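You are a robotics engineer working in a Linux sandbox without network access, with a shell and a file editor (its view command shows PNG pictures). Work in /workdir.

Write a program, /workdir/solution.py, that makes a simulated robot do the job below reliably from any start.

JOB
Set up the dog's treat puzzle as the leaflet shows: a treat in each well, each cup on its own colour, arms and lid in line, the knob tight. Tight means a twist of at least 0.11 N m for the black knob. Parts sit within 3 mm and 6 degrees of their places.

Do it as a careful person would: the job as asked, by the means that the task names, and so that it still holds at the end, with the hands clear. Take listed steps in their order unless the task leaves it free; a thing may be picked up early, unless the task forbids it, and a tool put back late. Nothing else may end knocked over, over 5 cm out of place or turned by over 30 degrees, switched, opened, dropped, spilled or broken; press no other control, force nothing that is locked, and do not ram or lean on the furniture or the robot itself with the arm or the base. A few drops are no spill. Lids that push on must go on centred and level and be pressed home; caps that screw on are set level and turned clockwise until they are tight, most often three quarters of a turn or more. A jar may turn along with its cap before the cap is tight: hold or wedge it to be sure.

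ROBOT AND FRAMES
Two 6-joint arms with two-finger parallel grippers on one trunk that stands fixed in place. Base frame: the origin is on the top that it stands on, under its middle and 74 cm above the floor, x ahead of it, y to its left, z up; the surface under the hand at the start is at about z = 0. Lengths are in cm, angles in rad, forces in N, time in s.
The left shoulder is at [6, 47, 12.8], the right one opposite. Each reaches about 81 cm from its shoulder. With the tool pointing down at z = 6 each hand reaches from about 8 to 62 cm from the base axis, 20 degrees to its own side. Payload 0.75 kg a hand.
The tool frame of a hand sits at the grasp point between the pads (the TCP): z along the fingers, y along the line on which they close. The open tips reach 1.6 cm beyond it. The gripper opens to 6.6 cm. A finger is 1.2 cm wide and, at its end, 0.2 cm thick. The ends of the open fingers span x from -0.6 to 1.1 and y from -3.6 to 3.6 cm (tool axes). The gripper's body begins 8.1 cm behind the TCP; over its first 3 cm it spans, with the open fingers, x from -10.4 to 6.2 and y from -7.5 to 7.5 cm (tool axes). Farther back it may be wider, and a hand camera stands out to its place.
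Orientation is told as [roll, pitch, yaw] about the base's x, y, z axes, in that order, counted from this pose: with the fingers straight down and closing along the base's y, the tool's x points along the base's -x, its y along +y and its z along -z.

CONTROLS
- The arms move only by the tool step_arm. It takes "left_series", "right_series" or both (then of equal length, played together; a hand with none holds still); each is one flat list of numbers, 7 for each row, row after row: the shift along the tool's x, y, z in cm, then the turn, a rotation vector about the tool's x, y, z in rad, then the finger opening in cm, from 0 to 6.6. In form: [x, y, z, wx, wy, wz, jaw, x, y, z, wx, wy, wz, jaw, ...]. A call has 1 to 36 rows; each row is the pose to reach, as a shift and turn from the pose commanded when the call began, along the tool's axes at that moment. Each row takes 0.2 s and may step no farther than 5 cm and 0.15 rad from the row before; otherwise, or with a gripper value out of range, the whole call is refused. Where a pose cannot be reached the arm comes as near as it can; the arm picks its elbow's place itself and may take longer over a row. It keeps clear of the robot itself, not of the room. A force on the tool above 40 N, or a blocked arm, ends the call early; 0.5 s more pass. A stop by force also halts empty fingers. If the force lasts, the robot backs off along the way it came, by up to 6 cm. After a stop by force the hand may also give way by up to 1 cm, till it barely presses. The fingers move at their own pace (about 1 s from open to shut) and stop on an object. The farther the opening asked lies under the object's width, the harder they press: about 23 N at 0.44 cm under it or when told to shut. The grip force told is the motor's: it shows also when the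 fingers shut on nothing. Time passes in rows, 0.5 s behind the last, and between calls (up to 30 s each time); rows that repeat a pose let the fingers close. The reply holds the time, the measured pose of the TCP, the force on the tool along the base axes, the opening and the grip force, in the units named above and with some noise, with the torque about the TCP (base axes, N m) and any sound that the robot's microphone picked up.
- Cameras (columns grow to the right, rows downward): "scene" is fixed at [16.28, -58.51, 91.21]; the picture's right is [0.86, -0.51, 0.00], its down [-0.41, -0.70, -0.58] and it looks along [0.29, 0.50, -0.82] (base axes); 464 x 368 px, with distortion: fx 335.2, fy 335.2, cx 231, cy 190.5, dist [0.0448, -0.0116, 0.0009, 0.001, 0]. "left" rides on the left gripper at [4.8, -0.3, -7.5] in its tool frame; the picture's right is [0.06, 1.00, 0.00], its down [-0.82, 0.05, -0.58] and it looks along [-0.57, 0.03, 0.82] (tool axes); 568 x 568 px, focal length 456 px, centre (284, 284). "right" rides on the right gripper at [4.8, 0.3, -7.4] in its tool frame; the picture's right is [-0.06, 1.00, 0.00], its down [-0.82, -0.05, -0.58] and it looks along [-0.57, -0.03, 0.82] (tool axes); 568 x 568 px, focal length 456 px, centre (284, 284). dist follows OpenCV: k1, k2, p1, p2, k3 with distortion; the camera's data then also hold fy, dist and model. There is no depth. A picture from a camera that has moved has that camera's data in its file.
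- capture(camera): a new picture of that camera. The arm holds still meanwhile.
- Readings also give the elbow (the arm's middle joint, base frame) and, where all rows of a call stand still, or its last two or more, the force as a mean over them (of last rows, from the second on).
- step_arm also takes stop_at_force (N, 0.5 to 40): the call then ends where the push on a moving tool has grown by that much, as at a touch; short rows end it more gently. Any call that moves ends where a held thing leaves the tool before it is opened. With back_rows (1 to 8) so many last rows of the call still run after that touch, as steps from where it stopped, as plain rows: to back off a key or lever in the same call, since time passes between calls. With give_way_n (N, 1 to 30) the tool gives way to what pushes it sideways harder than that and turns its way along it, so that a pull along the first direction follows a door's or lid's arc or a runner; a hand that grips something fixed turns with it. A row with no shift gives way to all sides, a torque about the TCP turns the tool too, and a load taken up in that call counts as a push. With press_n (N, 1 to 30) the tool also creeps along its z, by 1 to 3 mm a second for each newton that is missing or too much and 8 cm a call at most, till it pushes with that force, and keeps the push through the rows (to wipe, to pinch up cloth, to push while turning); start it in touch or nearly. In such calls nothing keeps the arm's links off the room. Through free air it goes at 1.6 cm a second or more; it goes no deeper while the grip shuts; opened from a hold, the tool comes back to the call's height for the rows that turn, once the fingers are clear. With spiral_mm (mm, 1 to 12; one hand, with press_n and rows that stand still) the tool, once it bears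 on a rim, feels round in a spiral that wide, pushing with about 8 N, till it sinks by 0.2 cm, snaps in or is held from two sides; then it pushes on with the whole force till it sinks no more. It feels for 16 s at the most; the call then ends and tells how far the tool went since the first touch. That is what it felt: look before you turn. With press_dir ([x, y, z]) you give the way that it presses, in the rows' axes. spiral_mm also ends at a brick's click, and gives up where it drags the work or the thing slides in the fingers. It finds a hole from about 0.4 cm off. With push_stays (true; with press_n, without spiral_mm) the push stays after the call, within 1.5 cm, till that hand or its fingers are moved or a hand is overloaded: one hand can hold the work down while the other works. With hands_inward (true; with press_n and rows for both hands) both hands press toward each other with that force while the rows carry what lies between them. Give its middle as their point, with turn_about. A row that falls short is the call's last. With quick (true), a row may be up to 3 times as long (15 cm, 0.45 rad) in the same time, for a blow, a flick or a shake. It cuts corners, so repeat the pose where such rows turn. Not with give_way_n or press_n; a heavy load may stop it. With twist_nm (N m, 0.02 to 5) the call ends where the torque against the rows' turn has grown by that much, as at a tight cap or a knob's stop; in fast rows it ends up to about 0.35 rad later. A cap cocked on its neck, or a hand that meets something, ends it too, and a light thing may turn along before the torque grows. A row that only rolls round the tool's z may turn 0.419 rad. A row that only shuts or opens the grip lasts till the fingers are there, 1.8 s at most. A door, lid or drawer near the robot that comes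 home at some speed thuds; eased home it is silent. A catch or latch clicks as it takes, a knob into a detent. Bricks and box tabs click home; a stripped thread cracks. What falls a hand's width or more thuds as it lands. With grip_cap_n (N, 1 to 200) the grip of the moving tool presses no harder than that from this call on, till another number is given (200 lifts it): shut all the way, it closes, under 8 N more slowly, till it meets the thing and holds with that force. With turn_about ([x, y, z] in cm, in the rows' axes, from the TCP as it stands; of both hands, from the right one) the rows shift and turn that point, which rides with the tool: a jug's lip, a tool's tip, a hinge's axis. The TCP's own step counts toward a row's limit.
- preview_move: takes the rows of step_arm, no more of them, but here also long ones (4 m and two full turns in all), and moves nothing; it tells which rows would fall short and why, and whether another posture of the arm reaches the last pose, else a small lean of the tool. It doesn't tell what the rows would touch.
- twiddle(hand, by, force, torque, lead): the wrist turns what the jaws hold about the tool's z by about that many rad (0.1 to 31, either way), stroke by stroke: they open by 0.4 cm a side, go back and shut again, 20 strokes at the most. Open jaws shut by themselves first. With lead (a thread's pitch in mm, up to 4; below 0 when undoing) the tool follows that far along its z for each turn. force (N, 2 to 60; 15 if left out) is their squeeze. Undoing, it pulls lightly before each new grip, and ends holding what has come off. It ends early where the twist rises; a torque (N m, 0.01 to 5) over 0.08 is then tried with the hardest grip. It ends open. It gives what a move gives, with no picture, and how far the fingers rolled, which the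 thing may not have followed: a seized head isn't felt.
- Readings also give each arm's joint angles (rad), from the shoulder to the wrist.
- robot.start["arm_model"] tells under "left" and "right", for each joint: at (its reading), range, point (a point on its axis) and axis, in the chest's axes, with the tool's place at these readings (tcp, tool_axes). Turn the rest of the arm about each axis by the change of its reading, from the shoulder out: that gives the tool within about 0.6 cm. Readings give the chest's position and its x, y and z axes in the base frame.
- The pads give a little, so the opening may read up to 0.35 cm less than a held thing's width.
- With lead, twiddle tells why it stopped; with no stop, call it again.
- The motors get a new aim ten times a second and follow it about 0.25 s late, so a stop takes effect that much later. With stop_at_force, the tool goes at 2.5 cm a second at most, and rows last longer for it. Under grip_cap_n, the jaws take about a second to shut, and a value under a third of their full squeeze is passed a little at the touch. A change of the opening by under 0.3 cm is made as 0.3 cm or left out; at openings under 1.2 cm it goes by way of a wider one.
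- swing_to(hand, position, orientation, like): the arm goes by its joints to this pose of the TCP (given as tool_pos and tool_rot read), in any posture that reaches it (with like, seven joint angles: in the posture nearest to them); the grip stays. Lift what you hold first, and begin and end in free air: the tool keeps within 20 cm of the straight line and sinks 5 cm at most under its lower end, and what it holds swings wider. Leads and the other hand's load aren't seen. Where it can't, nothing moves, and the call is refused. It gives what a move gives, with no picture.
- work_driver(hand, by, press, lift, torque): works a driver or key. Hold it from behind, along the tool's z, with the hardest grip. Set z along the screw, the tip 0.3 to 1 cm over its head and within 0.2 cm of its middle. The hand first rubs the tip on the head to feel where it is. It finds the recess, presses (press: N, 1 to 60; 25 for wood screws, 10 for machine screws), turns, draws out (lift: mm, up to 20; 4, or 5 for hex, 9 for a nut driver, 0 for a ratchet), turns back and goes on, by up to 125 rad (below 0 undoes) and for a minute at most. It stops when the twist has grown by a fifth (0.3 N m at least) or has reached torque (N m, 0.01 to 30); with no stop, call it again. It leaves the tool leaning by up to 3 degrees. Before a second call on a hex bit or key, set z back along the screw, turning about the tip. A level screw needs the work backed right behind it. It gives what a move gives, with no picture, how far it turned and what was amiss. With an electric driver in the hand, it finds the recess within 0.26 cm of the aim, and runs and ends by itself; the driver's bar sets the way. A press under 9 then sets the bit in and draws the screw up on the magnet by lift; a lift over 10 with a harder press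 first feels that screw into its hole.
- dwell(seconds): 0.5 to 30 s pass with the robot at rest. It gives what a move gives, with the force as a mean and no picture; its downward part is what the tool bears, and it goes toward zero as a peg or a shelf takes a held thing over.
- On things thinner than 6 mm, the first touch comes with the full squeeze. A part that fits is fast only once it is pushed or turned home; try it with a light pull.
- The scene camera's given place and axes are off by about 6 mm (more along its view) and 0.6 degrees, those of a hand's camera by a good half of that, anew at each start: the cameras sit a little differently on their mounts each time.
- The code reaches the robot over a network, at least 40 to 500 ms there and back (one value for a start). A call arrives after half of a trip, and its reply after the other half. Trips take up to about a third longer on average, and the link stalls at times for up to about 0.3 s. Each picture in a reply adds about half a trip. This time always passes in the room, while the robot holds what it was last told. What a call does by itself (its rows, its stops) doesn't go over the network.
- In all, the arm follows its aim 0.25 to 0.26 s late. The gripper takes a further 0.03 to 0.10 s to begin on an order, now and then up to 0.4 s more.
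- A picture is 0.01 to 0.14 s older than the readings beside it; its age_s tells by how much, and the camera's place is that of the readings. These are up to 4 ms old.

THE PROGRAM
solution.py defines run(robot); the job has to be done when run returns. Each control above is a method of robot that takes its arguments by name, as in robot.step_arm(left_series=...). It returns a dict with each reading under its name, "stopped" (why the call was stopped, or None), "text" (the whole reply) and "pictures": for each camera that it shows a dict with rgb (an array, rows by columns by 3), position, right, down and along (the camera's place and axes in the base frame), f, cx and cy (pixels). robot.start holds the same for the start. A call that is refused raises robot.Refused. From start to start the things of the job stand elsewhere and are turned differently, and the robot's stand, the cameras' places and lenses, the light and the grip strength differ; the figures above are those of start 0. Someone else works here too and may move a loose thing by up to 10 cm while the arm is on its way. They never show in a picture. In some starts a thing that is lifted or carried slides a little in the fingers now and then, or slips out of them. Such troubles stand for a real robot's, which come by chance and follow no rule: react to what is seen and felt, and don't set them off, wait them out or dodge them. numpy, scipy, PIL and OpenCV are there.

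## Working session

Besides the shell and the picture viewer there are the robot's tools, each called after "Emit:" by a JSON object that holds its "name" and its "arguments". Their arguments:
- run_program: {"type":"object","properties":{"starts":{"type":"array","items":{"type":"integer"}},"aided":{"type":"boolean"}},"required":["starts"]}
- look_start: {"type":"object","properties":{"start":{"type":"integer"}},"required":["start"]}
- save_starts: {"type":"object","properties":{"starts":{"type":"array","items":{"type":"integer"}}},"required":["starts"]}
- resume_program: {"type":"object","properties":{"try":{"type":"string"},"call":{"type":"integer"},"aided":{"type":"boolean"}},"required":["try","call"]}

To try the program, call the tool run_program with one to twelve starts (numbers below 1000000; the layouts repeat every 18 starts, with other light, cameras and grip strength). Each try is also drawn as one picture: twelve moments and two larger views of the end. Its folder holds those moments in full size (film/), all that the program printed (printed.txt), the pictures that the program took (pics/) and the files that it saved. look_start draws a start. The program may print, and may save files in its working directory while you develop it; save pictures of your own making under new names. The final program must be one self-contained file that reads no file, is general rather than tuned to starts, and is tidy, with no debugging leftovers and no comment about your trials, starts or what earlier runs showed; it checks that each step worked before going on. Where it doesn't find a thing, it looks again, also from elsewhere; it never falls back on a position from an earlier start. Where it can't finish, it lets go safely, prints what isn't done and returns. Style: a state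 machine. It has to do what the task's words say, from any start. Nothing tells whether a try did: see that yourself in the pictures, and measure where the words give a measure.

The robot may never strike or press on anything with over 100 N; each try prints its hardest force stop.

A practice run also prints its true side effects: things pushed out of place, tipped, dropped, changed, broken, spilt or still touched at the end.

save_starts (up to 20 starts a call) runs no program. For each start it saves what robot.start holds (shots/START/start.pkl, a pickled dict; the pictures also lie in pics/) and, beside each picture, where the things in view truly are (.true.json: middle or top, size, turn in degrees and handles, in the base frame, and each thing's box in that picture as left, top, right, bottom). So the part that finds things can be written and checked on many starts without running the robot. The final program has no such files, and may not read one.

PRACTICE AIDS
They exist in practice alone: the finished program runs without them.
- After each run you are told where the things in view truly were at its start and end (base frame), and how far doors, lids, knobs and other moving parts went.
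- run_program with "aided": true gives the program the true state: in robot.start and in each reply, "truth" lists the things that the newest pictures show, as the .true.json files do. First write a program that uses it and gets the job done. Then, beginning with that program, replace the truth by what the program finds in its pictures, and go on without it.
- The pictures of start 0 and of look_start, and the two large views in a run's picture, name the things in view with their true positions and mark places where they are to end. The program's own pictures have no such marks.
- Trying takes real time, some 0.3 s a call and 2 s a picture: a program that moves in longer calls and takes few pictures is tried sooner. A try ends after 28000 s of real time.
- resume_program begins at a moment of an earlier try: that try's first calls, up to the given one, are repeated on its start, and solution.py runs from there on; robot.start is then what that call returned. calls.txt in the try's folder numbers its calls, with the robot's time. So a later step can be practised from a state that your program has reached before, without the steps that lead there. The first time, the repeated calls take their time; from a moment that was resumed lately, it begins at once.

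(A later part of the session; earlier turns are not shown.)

```bash
cd /workdir && ls && wc -l src/*.py && awk 'length>120 {print FILENAME": "FNR": "length}' src/*.py && grep -n "colour_masks" src/*.py && cat dev/build.py
```

```text
dev
old
pics
runs
shots
solution.py
src
start0
    99 src/a_head.py
   161 src/b_parts.py
   372 src/c_vision.py
   188 src/d_arm.py
   257 src/e_hand.py
   311 src/f_scene.py
   115 src/g_rig.py
   689 src/h_job.py
  2192 total
src/c_vision.py: 66: 121
src/c_vision.py:31:def colour_masks(image, ceiling):
src/c_vision.py:66:        self.masks = {name: np.float32(mask) for name, mask in colour_masks(self.image, 255 * float(min(gains))).items()}
import sys,re,glob
src=''.join(open(f).read() for f in sorted(glob.glob('/workdir/src/[a-z]_*.py')))
if 'final' not in sys.argv:
    job=src[src.index('class Job'):]
    states=sorted(set(re.findall(r'(?:return|else|state =) self\.(\w+)(?![\w(.\[])',job))&set(re.findall(r'def (\w+)\(self\)',job)))
    states=sorted(set(states)|{'square','reach_knob','review','locate','finish'})
    opt=dict(a.split('=') for a in sys.argv[1:] if '=' in a)
    res=[(a.split(':')[0],int(a.split(':')[1])) for a in sys.argv[1:] if ':' in a]
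    extra=open('/workdir/dev/'+opt['extra']).read() if 'extra' in opt else ''
    src+='\n_STATES = %r\n_RESUME = %r\n_STOP = %r\n_AT = %r\n_EXTRA = %r\n'%(states,res,opt.get('stop','').split(','),opt.get('at'),extra)+open('/workdir/dev/hooks.py').read()
open('/workdir/solution.py','w').write(src)
compile(src,'s','exec'); print(len(src.split('\n')),'lines')
```

```bash
cd /workdir && cat src/a_head.py src/b_parts.py src/c_vision.py
```

```text
"""Sets up the dog's treat puzzle with two soft arms and their hand cameras.

Lengths are in cm, angles in rad. A pose is a pair (position, rotation matrix); the
origin of a part is the middle of its underside. The arms' readings are some degrees
off, so each hand is calibrated on its own fingers and on the puzzle board, and every
grasp and placement is aimed from a fresh close picture.
"""
from dataclasses import dataclass, field, replace
from itertools import chain, product, takewhile

import cv2
import numpy as np
from numpy.linalg import norm
from scipy import ndimage
from scipy.spatial.transform import Rotation

# ---------------------------------------------------------------- geometry

UP = np.array([0.0, 0.0, 1.0])
DOWN = np.diag([-1.0, 1.0, -1.0])


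def rz(a):
    c, s = np.cos(a), np.sin(a)
    return np.array([[c, -s, 0.0], [s, c, 0.0], [0.0, 0.0, 1.0]])


def ry(a):
    c, s = np.cos(a), np.sin(a)
    return np.array([[c, 0.0, s], [0.0, 1.0, 0.0], [-s, 0.0, c]])


def rexp(w):
    return cv2.Rodrigues(np.array(w, float))[0]


def rlog(R):
    return Rotation.from_matrix(R).as_rotvec()


def wrap(a, period=2 * np.pi):
    return (a + period / 2) % period - period / 2


def heading(R):
    """Turn about the vertical of a part, or of a tool that points downward."""
    return np.arctan2(-R[0, 1], R[1, 1])


def lean(R):
    return np.arccos(min(1.0, abs(R[2, 2])))


def attitude(yaw, tilt=0.0):
    """Tool axes with level jaws and the fingers tilted towards the heading yaw."""
    return rz(yaw) @ ry(-tilt) @ DOWN


def compose(a, b):
    return a[0] + a[1] @ b[0], a[1] @ b[1]


def invert(a):
    return -a[1].T @ a[0], a[1].T


def apply(pose, points):
    return pose[0] + np.asarray(points) @ pose[1].T


def raised(pose, dz):
    return pose[0] + dz * UP, pose[1]


def backed(tool, distance):
    """The tool's pose, drawn back along its fingers."""
    return tool[0] - distance * tool[1][:, 2], tool[1]


def upright(x, y, z, yaw=0.0):
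    return np.array([x, y, z], float), rz(yaw)


def circle(radius, z=0.0, x=0.0, y=0.0, n=48):
    t = np.arange(n) * 2 * np.pi / n
    return np.c_[x + radius * np.cos(t), y + radius * np.sin(t), np.full(n, z)]


def slab(half_x, half_y, corner, levels):
    """Hull points of a rounded box; levels are pairs (height, inset)."""
    return np.vstack([circle(corner - inset, z, sx * (half_x - corner), sy * (half_y - corner), n=24)
                      for z, inset in levels for sx in (-1, 1) for sy in (-1, 1)])


def turned(levels):
    """Hull points of a round thing; levels are pairs (height, radius)."""
    return np.vstack([circle(radius, z) for z, radius in levels])


# ---------------------------------------------------------------- the things

@dataclass
class Shape:
    colour: str
    half_length: float
    half_width: float
    height: float
    hull: np.ndarray
    outline: np.ndarray = None                      # what shows as its colour, if not the hull
    holes: list = field(default_factory=list)       # (x, radius) of rims in the top face
    spots: list = field(default_factory=list)       # (x, y, colour) of discs on the top face
    ends: list = field(default_factory=list)        # (pose, is open) of a hollow part's ends, z outward
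    mouth: tuple = ()                               # radii that lie on the rim of its mouth and within it
    bite: float = 1.0                               # fingertips this far below the top
    pad: float = 0.25                               # held this far along the tool's x
    squeeze: float = 15.0                           # N
    roughness: float = 0.0                          # how far flutes stray from the hull
    is_tipped: bool = False

    def __post_init__(self):
        self.is_round = self.half_length == self.half_width
        if self.is_round:
            self.top = np.vstack([circle(self.half_width * k, self.height, n=n) for k, n in ((1, 16), (0.5, 6))])
        else:
            self.top = np.array([(x, y, self.height) for x in np.linspace(-1, 1, 21) * self.half_length
                                 for y in np.linspace(-1, 1, 7) * self.half_width])


BOARD_TOP = 2.3
POST_TOP = 10.3
KNOB_LOOSE, KNOB_HOME = 9.85, 9.1                   # its underside before and after it is screwed down
RING_TOP = 3.0
TRAY_TOP = 0.4
SPOT_RADIUS = 2.9
SPOTS = {"red": (-11.5, -6.2), "yellow": (11.5, -6.2), "blue": (11.5, 6.2), "green": (-11.5, 6.2)}
ARM_WELL = 4.8
ARM_WELL_DEPTH = 1.8
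BORE = (0.0, 0.65)
CUP_WALL = 0.3


def arm_shape(colour):
    hull = slab(7.27, 2.365, 1.05, [(0.0, 0.0), (2.3, 0.0)])
    holes = [BORE, (-ARM_WELL, 1.58), (ARM_WELL, 1.58)]
    return Shape(colour, 7.25, 2.4, 2.3, hull, holes=holes, bite=1.9, squeeze=20.0)


def open_below(height):
    return [((np.zeros(3), DOWN), True), (upright(0.0, 0.0, height), False)]


def cup_shape(colour):
    return Shape(colour, 2.3, 2.3, 3.8, turned([(0.0, 2.28), (3.5, 2.28), (3.8, 2.11)]),
                 ends=open_below(3.8), mouth=(2.07, 1.61), bite=2.0, squeeze=10.0)


def moved(shape, pose, **changes):
    ends = [(compose(pose, end), is_open) for end, is_open in shape.ends]
    return replace(shape, hull=apply(pose, shape.hull), ends=ends, is_tipped=True, **changes)


def on_its_side(shape):
    """A round part that lies with its top towards x."""
    radius, length = shape.half_width, shape.height
    return moved(shape, (np.array([-length / 2, 0.0, radius]), ry(np.pi / 2)),
                 half_length=length / 2, height=2 * radius, bite=radius + 0.8, pad=0.25 + 0.22 * length)


def on_its_head(shape):
    holes = [(0.0, shape.half_width - CUP_WALL)] if shape.colour in SPOTS else []
    return moved(shape, (shape.height * UP, DOWN), holes=holes, bite=shape.height / 2 + 0.8)


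BOARD = Shape("wood", 15.5, 10.0, BOARD_TOP, slab(15.5, 10.0, 2.5, [(0.0, 0.0), (2.15, 0.0), (BOARD_TOP, 0.15)]),
              spots=[(x, y, colour) for colour, (x, y) in SPOTS.items()])
POST = Shape("wood", 0.6, 0.6, POST_TOP, turned([(BOARD_TOP, 0.6), (POST_TOP, 0.6)]))
SUNK_TREAT = Shape(None, 1.2, 1.2, 1.5, circle(1.17, 1.5))
SHAPES = {
    "spacer": Shape("pale", 1.8, 1.8, 0.9, turned([(0.0, 1.74), (0.06, 1.8), (0.84, 1.8), (0.9, 1.74)]),
                    outline=circle(1.775, 0.9), bite=0.72),
    "orange arm": arm_shape("orange"),
    "teal arm": arm_shape("teal"),
    "lid": Shape("purple", 7.25, 2.4, 1.2, slab(7.32, 2.375, 1.1, [(0.0, 0.0), (1.1, 0.0), (1.2, 0.08)]),
                 holes=[BORE], squeeze=20.0),
    "knob": Shape("dark", 1.7, 1.7, 2.8, turned([(0.0, 1.1), (1.5, 1.65), (2.57, 1.65), (2.8, 1.42)]),
                  ends=open_below(2.8), mouth=(0.85, 0.3), bite=1.6, pad=0.0, roughness=0.08),
    "treat": Shape("brown", 1.2, 1.2, 1.6, turned([(0.0, 1.07), (0.1, 1.16), (1.5, 1.16), (1.6, 1.06)]),
                   bite=0.7, squeeze=5.0),
    **{colour + " cup": cup_shape(colour) for colour in SPOTS},
}
TIPPED = {name: [on_its_side(shape)] + [on_its_head(shape)] * (name != "treat")
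          for name, shape in SHAPES.items() if shape.height > shape.half_length}


@dataclass(eq=False)
class Step:
    """One line of the leaflet: a kind of part and its seat, in the board's frame."""
    name: str
    where: str
    seat: tuple
    entry: float                # from this height down its underside is guided
    rim: float = 0.0            # the fingertips stay above this
    carrier: "Step" = None      # the arm whose well is the seat


def leaflet():
    steps, z = [], BOARD_TOP
    for name in ("spacer", "orange arm", "teal arm", "lid", "knob"):
        layer = Step(name, "on the post", (0.0, 0.0, KNOB_LOOSE if name == "knob" else z), POST_TOP)
        z += SHAPES[name].height
        steps.append(layer)
        steps += [Step("treat", "in the " + name, (x, 0.0, z - ARM_WELL_DEPTH), z, z, layer)
                  for x, _ in SHAPES[name].holes[1:]]
    steps += [Step("treat", f"in the {colour} well", (x, y, BOARD_TOP), RING_TOP, RING_TOP)
              for colour, (x, y) in SPOTS.items()]
    steps += [Step(colour + " cup", "on its colour", (x, y, BOARD_TOP), BOARD_TOP + SHAPES["treat"].height)
              for colour, (x, y) in SPOTS.items()]
    return steps


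FULL_OPENING = 6.6
TIP = np.array([0.3, 0.0, 1.6])                     # between the fingertips, in the tool frame
LOW_CORNERS = np.array([[0.9, 0.0, 1.6], [6.5, 0.0, -6.5]])     # of fingers and camera, when they tilt ahead


def finger_edge(opening, side):
    """The corners that outline a finger in its hand's camera, in the tool frame."""
    corners = np.array([[1.74, 1.56, -2.4], [0.815, 0.166, 1.6], [0.815, 0.0, 1.6],
                        [-0.172, 0.0, 1.6], [-1.586, 0.387, -2.4]])
    return (corners + [0.0, opening / 2, 0.0]) * [1.0, side, 1.0]


def tip_level(tool):
    return apply(tool, TIP)[2] - 0.55 * abs(tool[1][2, 0])


def grip_pose(shape, pose, yaw, tilt, along):
    """The tool's pose when it holds a part, some way along it from its middle."""
    axes, (x, y, _) = attitude(yaw, tilt), along * rz(yaw)[:, 0] @ pose[1]
    middle = apply(pose, [x, y, shape.height - shape.bite / 2]) + 0.45 * abs(np.sin(tilt)) * UP
    return middle - axes @ [shape.pad, 0.0, TIP[2] - shape.bite / 2 / np.cos(tilt)], axes


def gripper_gap(points, tool, opening):
    """Least distance from points to the fingers, the gripper's body and its camera."""
    x, y, z = apply(invert(tool), points[points[:, 2] > tip_level(tool) - 0.05]).T
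    y, back = np.abs(y), TIP[2] - z
    fingers = [-back, back - 10, opening / 2 - y, y - opening / 2 - 0.2 - 0.37 * back,
               x - 0.9 - 0.25 * back, -0.3 - 0.36 * back - x]
    body = [z + 8.1, -24 - z, y - 7.5, x - 6.2, -10.4 - x]
    camera = [z + 6.5, -14 - z, y - 2.5, x - 7.5, 3.0 - x]
    return min(np.max(sides, axis=0).min(initial=20.0) for sides in (fingers, body, camera))


def part_gap(points, shape, pose):
    """Least distance from points to a carried part."""
    x, y, z = apply(invert(pose), points).T
    return np.max([np.abs(x) - shape.half_length, np.abs(y) - shape.half_width, -z], axis=0).min(initial=20.0)


# ---------------------------------------------------------------- vision

TABLE_TINT = np.array([0.80, 0.91, 1.0])


def sample(image, uv, how=cv2.INTER_LINEAR):
    """Image values at an array of pixels that has two or three axes."""
    grid = np.asarray(uv, np.float32)
    if grid.ndim == 2:
        return sample(image, grid[:, None], how)[:, 0]
    return cv2.remap(image, grid, None, how, borderMode=cv2.BORDER_REPLICATE)


def table_gains(pictures):
    """White balance that gives the table, which fills most of these pictures, its own tint."""
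    pixels = np.vstack([p["rgb"][:300:4, 120:450:4].reshape(-1, 3) for p in pictures]).astype(float)
    pixels = pixels[(pixels.min(1) > 70) & (pixels.max(1) < 245)]
    gains = TABLE_TINT / np.median(pixels / pixels[:, 2:], axis=0)
    return gains / gains.mean()


def glare_on(table, shaded, white, image):
    """The white into which the shaded table passes over without an edge, with the soft shadows in it."""
    soft = cv2.GaussianBlur(image, (0, 0), 1.5)
    even = (table | white) & (cv2.morphologyEx(soft, cv2.MORPH_GRADIENT, np.ones((3, 3))).max(2) < 6)
    labels = cv2.connectedComponents(np.uint8(even))[1]
    is_table = np.bincount(labels[even & shaded], minlength=labels.max() + 1) > 150
    return white & (soft[..., 0] < cv2.dilate(soft[..., 0] * is_table[labels], np.ones((15, 15))) + 3)


def colour_masks(image, ceiling):
    """Which pixels may belong to each colour of thing; glare makes all of them paler."""
    soft = cv2.GaussianBlur(np.minimum(image, ceiling), (0, 0), 0.8)
    h, s, v = cv2.split(cv2.cvtColor(soft, cv2.COLOR_RGB2HSV))
    warmth = (soft[..., 0] + 1) / (soft[..., 2] + 1)
    table = (h > 185) & (h < 240) & (warmth < 0.94) & (s < 0.37) & (v > 45)
    bright = np.percentile(v, 80)
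    level = np.median(v[table & (v > 0.5 * bright)]) if np.mean(table & (v > 0.5 * bright)) > 0.03 else 0.8 * bright
    lit, white = v > 28, (s < 0.22) & (v > min(1.2 * level, 0.97 * ceiling))
    glare = glare_on(table, table & (v < level) & ~white, white, image)
    return {
        "table": table & (v > 0.42 * level) | glare,
        "red": lit & ((h < 15) | (h > 340)) & (s > np.where(v > 200, 0.22, 0.36)),
        "orange": lit & (h > 6) & (h < np.where(v > 225, 46, 36)) & (s > np.interp(h, [29, 35], [0.3, 0.38])),
        "brown": lit & (h > 8) & (h < 36) & (s > 0.33),
        "wood": ((h > 22) & (h < 70) & (s > 0.14) & (v > 0.4 * level)) | ((warmth > 0.99) & (s < 0.2) & (v > 200)),
        "yellow": lit & (h > 39) & (h < 68) & (s > np.interp(h, [42, 50, 57], [0.55, 0.38, 0.27])),
        "green": lit & (h > 90) & (h < 160) & (s > 0.2),
        "teal": lit & (h > 160) & (h < 194) & (s > 0.2),
        "blue": lit & (h > 202) & (h < 235) & (s > 0.39),
        "purple": lit & (h > 250) & (h < 305) & (s > 0.17),
        "pale": (white | (warmth > np.where(v > 225, 0.915, 0.95)) & (s < 0.22) & (v > 0.75 * level)) & ~glare,
        "dark": (v < 0.25 * level) | ((v < 0.58 * level) & (s < 0.2)),
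    }


class View:
    """A picture with the poses of its camera and of the tool that carries it."""

    def __init__(self, picture, gains, reading, tool, camera):
        self.reading, self.tool, self.camera = reading, tool, camera
        self.image = np.float32(picture["rgb"] * gains)
        self.focal = picture["f"]
        self.centre = np.array([picture["cx"], picture["cy"]]) - 0.5
        self.size = np.array(self.image.shape[1::-1])
        self.masks = {name: np.float32(mask) for name, mask in colour_masks(self.image, 255 * float(min(gains))).items()}
        self.hidden = np.zeros(self.image.shape[:2], np.uint8)

    def project(self, points):
        q = (points - self.camera[0]) @ self.camera[1]
        return q[..., :2] / np.maximum(q[..., 2:], 0.5) * self.focal + self.centre

    def on_plane(self, uv, z):
        rays = np.c_[(uv - self.centre) / self.focal, np.ones(len(uv))] @ self.camera[1].T
        return self.camera[0] + rays * ((z - self.camera[0][2]) / np.minimum(rays[:, 2:], -0.05))

    def cover(self, points, margin=0, onto=None):
        """Mask of the convex body with these points."""
        mask = np.zeros_like(self.hidden) if onto is None else onto
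        hull = cv2.convexHull(np.clip(self.project(points), -8000, 8000).round().astype(np.int32))
        cv2.fillConvexPoly(mask, hull, 1)
        if margin:
            cv2.polylines(mask, [hull], True, 1, 2 * margin)
        return mask

    def hide_fingers(self, opening):
        for side in (-1, 1):
            edge = finger_edge(opening, side)
            far = np.vstack([edge[0] + 0.95 * (edge[0] - edge[1]), edge[4] + 1.6 * (edge[4] - edge[3])])
            self.cover(apply(self.tool, np.vstack([edge, far, far + [0.0, 3.0 * side, 0.0]])), 4, self.hidden)

    def shows(self, uv, hidden=None):
        inside = np.all((uv > 1) & (uv < self.size - 2), axis=-1)
        return inside & (sample(self.hidden if hidden is None else hidden, uv, cv2.INTER_NEAREST) == 0)
< truncated lines 356-368 >
...norm(np.diff(loop, axis=0), axis=1))]
    at = (np.arange(count) + 0.5) / count * along[-1]
    points, ahead = (np.column_stack([np.interp(t, along, c) for c in loop.T]) for t in (at, at + 1e-3))
    front = (points - view.camera[0]) @ view.camera[1][:, 2] > 1.5
    uv = view.project(points)
    step = view.project(ahead) - uv
    normals = np.c_[step[:, 1], -step[:, 0]] / (norm(step, axis=1, keepdims=True) + 1e-12)
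    normals *= np.sign(((uv - uv.mean(0)) * normals).sum(1))[:, None]
    return points[front], normals[front]


def model_edges(view, shape, pose):
    """Groups (points, normals, colour inside or None, is the outline) that the thing should show."""
    body = apply(pose, shape.hull if shape.outline is None else shape.outline)
    hull = cv2.convexHull(view.project(body).astype(np.float32), returnPoints=False)[:, 0]
    points, normals = loop_edges(view, body[hull], 60 if shape.is_round else 140)
    if shape.spots:
        top = points[:, 2] > pose[0][2] + 0.8 * shape.height
        points, normals = points[top], normals[top]
    groups = [(points, normals, shape.colour, True)]
    for x, radius in shape.holes:
        groups.append((*loop_edges(view, apply(pose, circle(radius, shape.height, x)), 36), None, False))
    for x, y, colour in shape.spots:
        groups.append((*loop_edges(view, apply(pose, circle(SPOT_RADIUS, shape.height, x, y)), 48), colour, False))
    return [group for group in groups if len(group[0])]


def edge_offsets(view, uv, normals, colour, reach, is_fine, hidden):
    """Where the edge lies along each normal: (offset in pixels, is in view, was found)."""
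    steps = np.linspace(-reach, reach, 4 * int(reach) + 1)
    line = uv[:, None] + steps[None, :, None] * normals[:, None]
    seen = view.shows(line, hidden).all(1)
    if colour is not None:
        share = sample(view.masks[colour], line)
        starts, ends = share[:, :3].max(1) > 0.5, share[:, -2:].max(1) < 0.5
    if colour is None or is_fine:
        profile = sample(view.image, line)
        inner, outer = profile[:, :2].mean(1), profile[:, -2:].mean(1)
        contrast, is_glaring = inner - outer, False
        if colour not in (None, "pale", "dark"):    # blind to shadows on the ground
            contrast -= outer * ((contrast * outer).sum(1) / ((outer ** 2).sum(1) + 1))[:, None]
            is_glaring = inner.min(1) > 160
        size = norm(contrast, axis=1)
        share = np.clip(np.einsum("nsc,nc->ns", profile - outer[:, None], contrast) / (size[:, None] ** 2 + 1e-6), 0, 1)
        found = size > (22 if colour is None else np.select([starts & ends, starts | is_glaring], [8, 15], 40))
    else:
        share, found = np.maximum.accumulate(share[:, ::-1], axis=1)[:, ::-1], starts & ends
    return (share.mean(1) - 0.5) * (2 * reach + 0.5), seen, seen & found


@dataclass
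class Fit:
    shape: Shape
    pose: tuple
    twist: np.ndarray           # shift and turn from the guess, about the pivot
    information: np.ndarray     # of the twist, from the picture alone
    seen: float                 # share of the model's edges that is in view
    match: float                # share of those that the picture bears out

    def slack(self, lever):
        """How far the picture leaves a thing open to slide or, at a lever, to turn on its plane."""
        scale = np.array([1.0, 1.0, 1 / lever])
        planar = self.information[np.ix_([0, 1, 5], [0, 1, 5])] * np.outer(scale, scale)
        return max(np.linalg.eigvalsh(planar)[0], 1e-6) ** -0.5


def fit_shape(view, shape, guess, spread, reach=14, axes=np.eye(3), pivot=None, hidden=None):
    """Moves a shape from a guessed pose onto its edges in the picture.

    spread holds the expected errors of the guess: three shifts and three turns along axes.
    """
    pivot = guess[0] if pivot is None else pivot
    basis = np.kron(np.eye(2), axes)
    prior = np.diag(np.r_[np.zeros(6), 1 / 0.4 ** 2])
    prior[:6, :6] = basis @ np.diag(1 / np.square(spread)) @ basis.T
    state, pose = np.zeros(7), guess    # the seventh is how much the outline is blurred outward
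    rough = round(shape.roughness * view.focal / norm(guess[0] + shape.height * UP - view.camera[0]))
    if shape.colour is None:
        reach = min(reach, 0.3 * np.ptp(view.project(apply(guess, shape.hull)), axis=0).min())
    for window in [r for r in (28, 20, 14, 14, 9, 6, 4) if r <= reach] + [4, 3, 3]:
        is_fine, window = window < 5, window + rough
        rows, offsets, seen, found = [], [], [], []
        for points, normals, colour, is_outline in model_edges(view, shape, pose):
            uv = view.project(points)
            if colour is None and window > max(6, 0.3 * np.ptp(uv, axis=0).min()):
                continue
            offset, in_view, ok = edge_offsets(view, uv, normals, colour, window, is_fine, hidden)
            rows.append(np.c_[view.jacobian(points, normals, pivot + state[:3]), np.full(len(points), is_outline)])
            offsets.append(offset - state[6] * is_outline)
            seen.append(in_view)
            found.append(ok)
        if not rows:
            return Fit(shape, guess, np.zeros(6), np.zeros((6, 6)), 0.0, 0.0)
        rows, offsets, seen, found = map(np.concatenate, (rows, offsets, seen, found))
        step, noise = np.zeros(7), max(1.0, window / 5, rough)
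        for scale in (window, window / 2, window / 4, window / 4):
            weights = found / (1 + ((offsets - rows @ step) / (scale + rough)) ** 2) / noise ** 2
            information = rows.T @ (rows * weights[:, None])
            step = np.linalg.solve(information + prior, rows.T @ (weights * offsets) - prior @ state)
        state += step
        turn = rexp(state[3:6])
        pose = pivot + state[:3] + turn @ (guess[0] - pivot), turn @ guess[1]
    good = found & (np.abs(offsets - rows @ step) < 1.3 + rough)
    information = information[:6, :6] - np.outer(information[:6, 6], information[6, :6]) / (information + prior)[6, 6]
    return Fit(shape, pose, state[:6], information, seen.mean(), good.sum() / max(seen.sum(), 1))


def blobs(view, colour, z, least_area, hidden):
    """Patches of a colour, each as points on the plane at height z, with its area there."""
    mask = cv2.morphologyEx(np.uint8(view.masks[colour] * (hidden == 0)), cv2.MORPH_OPEN, np.ones((3, 3)))
    for contour in cv2.findContours(mask, cv2.RETR_CCOMP, cv2.CHAIN_APPROX_NONE)[0]:
        if len(contour) > 24 and cv2.contourArea(contour, True) < 0:
            rim = np.float32(view.on_plane(contour[:, 0].astype(float), z)[:, :2])
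            area = cv2.contourArea(rim)
            if area > least_area and np.abs(rim).max() < 110:
                yield rim, area


def share_of(view, colour, points, hidden=None):
    """Share of those points in view that show a colour; 0 if there are hardly any."""
    uv = view.project(points)
    seen = view.shows(uv, hidden)
    return sample(view.masks[colour], uv)[seen].mean() if seen.sum() >= 4 else 0.0


def share_around(view, colour, shape, pose, hidden):
    """Share of a colour in a band round a thing."""
    body = apply(pose, shape.hull)
    width = max(2, round(0.5 * view.focal / norm(pose[0] - view.camera[0])))
    band = (view.cover(body, 2 * width) > view.cover(body, width)) & (hidden == 0)
    return view.masks[colour][band].mean() if band.any() else 0.0


def share_within(view, colour, shape, pose, hidden):
    inside = view.cover(apply(pose, shape.hull)) > hidden
    return view.masks[colour][inside].sum() / max(inside.sum(), 1)


def standout(view, fit, hidden):
    """How much more of a part's colour there is within its outline than round it."""
    thing = fit.shape.colour, fit.shape, fit.pose
    return share_within(view, *thing, hidden) - share_around(view, *thing, hidden)


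def is_wrong_way_round(view, fit, hidden):
    """Whether a hollow part shows a dark mouth where it should be shut, or the other way round."""
    for end, is_open in fit.shape.ends:
        end = compose(fit.pose, end)
        rings = view.project(np.array([apply(end, circle(radius)) for radius in fit.shape.mouth]))
        seen, sight = view.shows(rings, hidden).all(0), view.camera[0] - end[0]
        if seen.sum() > 12 and sight @ end[1][:, 2] > 0.3 * norm(sight):
            rim, inside = sample(view.image, rings[:, seen]).max(-1)
            return (np.percentile(inside, 15) < 0.56 * np.median(rim)) != is_open
    return False


def fit_resting(view, shape, guess, slack, hidden, may_lean):
    """Fits a thing at rest that is expected within slack of a pose."""
    reach = view.focal * min(slack, 0.9) / norm(guess[0] - view.camera[0])
    rise, tilt = (0.8 * slack, 0.2 * slack) if may_lean else (0.15, 1e-3)
    spread = [2 * slack, 2 * slack, rise, tilt, tilt, 1e-3 if shape.is_round else 0.3 * slack]
    fit = fit_shape(view, shape, guess, spread, reach, hidden=hidden)
    is_sound = lean(fit.pose[1]) < 0.6 and not is_wrong_way_round(view, fit, hidden)
    return fit if is_sound else replace(fit, match=0.0)


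def fit_sunk_treat(view, seat, hidden):
    """Fits the top of a treat in its well: an even brown disc within a gap of another shade."""
    def distinctness(pose):
        rings = [view.project(apply(pose, circle(radius, SUNK_TREAT.height))) for radius in (0.6, 1.05, 1.28)]
        seen = view.shows(np.array(rings), hidden).all(0)
        core, inner, outer = (sample(view.image, ring)[seen] for ring in rings)
        inside, outside = np.minimum(norm([inner - core, outer - core], axis=2) / (norm(core, axis=1) + 1), 0.3)
        return (outside - inside).sum() / max(seen.sum(), 16)

    guesses = [compose(seat, upright(x, y, 0.0)) for x, y in product(np.linspace(-0.4, 0.4, 9), repeat=2)]
    fit = fit_shape(view, SUNK_TREAT, max(guesses, key=distinctness), [0.2, 0.2, 0.15] + [0.003] * 3, 4, hidden=hidden)
    by_size = fit_shape(view, SUNK_TREAT, fit.pose, [1.0] * 3 + [0.003] * 3, 4, hidden=hidden)
    is_raised = by_size.match > 0.85 and by_size.twist[2] > 0.7
    is_inside = norm((fit.pose[0] - seat[0])[:2]) < 0.6 and not is_raised
    is_brown = share_of(view, "brown", apply(fit.pose, circle(0.7, SUNK_TREAT.height)), hidden) > 0.6
    return fit if is_inside and is_brown and fit.match > 0.8 else replace(fit, match=0.0)


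def find_parts(view, name, z, hidden, has_fallen=False):
    """Fits of all parts of a kind that the picture shows at height z; fallen ones may lean or be tipped."""
    shape = SHAPES[name]
    footprint = 4 * shape.half_length * shape.half_width
    level = shape.height * (1.0 if shape.outline is not None else 0.6)
    fits = []
    for rim, area in blobs(view, shape.colour, z + level, 0.3 * footprint, hidden):
        (x, y), (a, b), angle = cv2.minAreaRect(rim)
        if area > 4 * footprint or max(a, b) > 2 * shape.half_length + 3 * shape.height:
            continue
        yaw, unseen = np.radians(angle + 90 * (b > a)), shape.half_length - max(a, b) / 2
        shifts = (-unseen, 0.0, unseen) if unseen > 0.4 and not shape.is_round else (0.0,)
        guesses = [(shape, upright(x + shift * np.cos(yaw), y + shift * np.sin(yaw), z, yaw)) for shift in shifts]
        guesses += [(other, upright(x, y, z, turn)) for other in TIPPED.get(name, []) if has_fallen
                    for turn in np.arange(1 if other.is_round else 12) * np.pi / 6]
        best, score = None, 0.7 if has_fallen else 0.6
        for may_lean, (posture, guess) in product((False, True)[:1 + has_fallen], guesses):
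            doubt = 0.12 * may_lean + 0.04 * posture.is_tipped
            if score < 0.97 - doubt:
                fit = fit_resting(view, posture, guess, 1.0, hidden, may_lean)
                is_likely = fit.seen > (0.65 if doubt else 0.45) and -0.7 < fit.twist[2] < (3.0 if may_lean else 0.7)
                if is_likely and fit.match - doubt > score:
                    best, score = fit, fit.match - doubt
        fits += [best] if best else []
    return fits


def board_spots(view, hidden):
    """The coloured discs on wood: (area, middle, place on the board)."""
    for colour, place in SPOTS.items():
        for rim, area in blobs(view, colour, BOARD_TOP, 7.0, hidden):
            middle, radius = cv2.minEnclosingCircle(rim)
            if radius < 5.5 and share_of(view, "wood", circle(radius + 0.4, BOARD_TOP, *middle), hidden) > 0.45:
                yield area, np.array(middle), np.array(place)


def guess_board(spots):
    """Board poses that pairs of discs suggest."""
    spots = sorted(spots, key=lambda spot: -spot[0])
    for i, (_, a, place_a) in enumerate(spots):
        for _, b, place_b in spots[:i]:
            apart, true_apart = complex(*(a - b)), complex(*(place_a - place_b))
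            if abs(true_apart) > 0 and abs(abs(apart / true_apart) - 1) < 0.2:
                yaw = np.angle(apart / true_apart)
                yield upright(*((a + b) / 2 - rz(yaw)[:2, :2] @ (place_a + place_b) / 2), 0.0, yaw)


def fit_mount(view, opening):
    """The camera's shift and turn on its mount, from the outline of the open fingers; None if unclear.

    The view has the tool frame for its world.
    """
    grey = view.image.max(2)
    home, twist, share = view.camera, np.zeros(6), np.linspace(0.08, 0.92, 16)[:, None]
    prior = np.diag(1 / np.square([0.6] * 3 + [0.006] * 3))
    for reach in (45, 30, 15, 8, 4, 3, 3):
        view.camera = home[0] + twist[:3], rexp(twist[3:]) @ home[1]
        rows, offsets = [], []
        for side in (-1, 1):
            corners = finger_edge(opening, side)
            for k in (0, 2, 3):
                a, b = corners[k], corners[k + 1]
                points = a + share * (b - a)
                step = np.diff(view.project(np.array([a, b])), axis=0)[0]
                normals = np.tile(side * np.array([-step[1], step[0]]) / norm(step), (len(points), 1))
                steps = np.linspace(-reach, reach, 4 * reach + 1)
                line = view.project(points)[:, None] + steps[None, :, None] * normals[:, None]
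                profile = sample(grey, line)
                dark, light = profile[:, :2].mean(1, keepdims=True), profile[:, -2:].mean(1, keepdims=True)
                ok = view.shows(line).all(1) & (dark[:, 0] < 0.55 * light[:, 0]) & (light[:, 0] > 70)
                inside = np.clip((light - profile) / (light - dark + 1e-6), 0, 1)
                inside = inside > 0.5 if reach > 4 else inside
                rows.append(-view.jacobian(points, normals, view.camera[0])[ok])
                offsets.append(((inside.mean(1) - 0.5) * (2 * reach + 0.5))[ok])
        rows, offsets, step = np.vstack(rows), np.concatenate(offsets), np.zeros(6)
        for scale in (reach, reach / 2, reach / 4):
            weighted = rows.T / (1 + ((offsets - rows @ step) / scale) ** 2)
            step = np.linalg.solve(weighted @ rows + prior, weighted @ offsets - prior @ twist)
        twist += step
    return twist if np.sum(np.abs(offsets - rows @ step) < 1.2) > 55 else None
```

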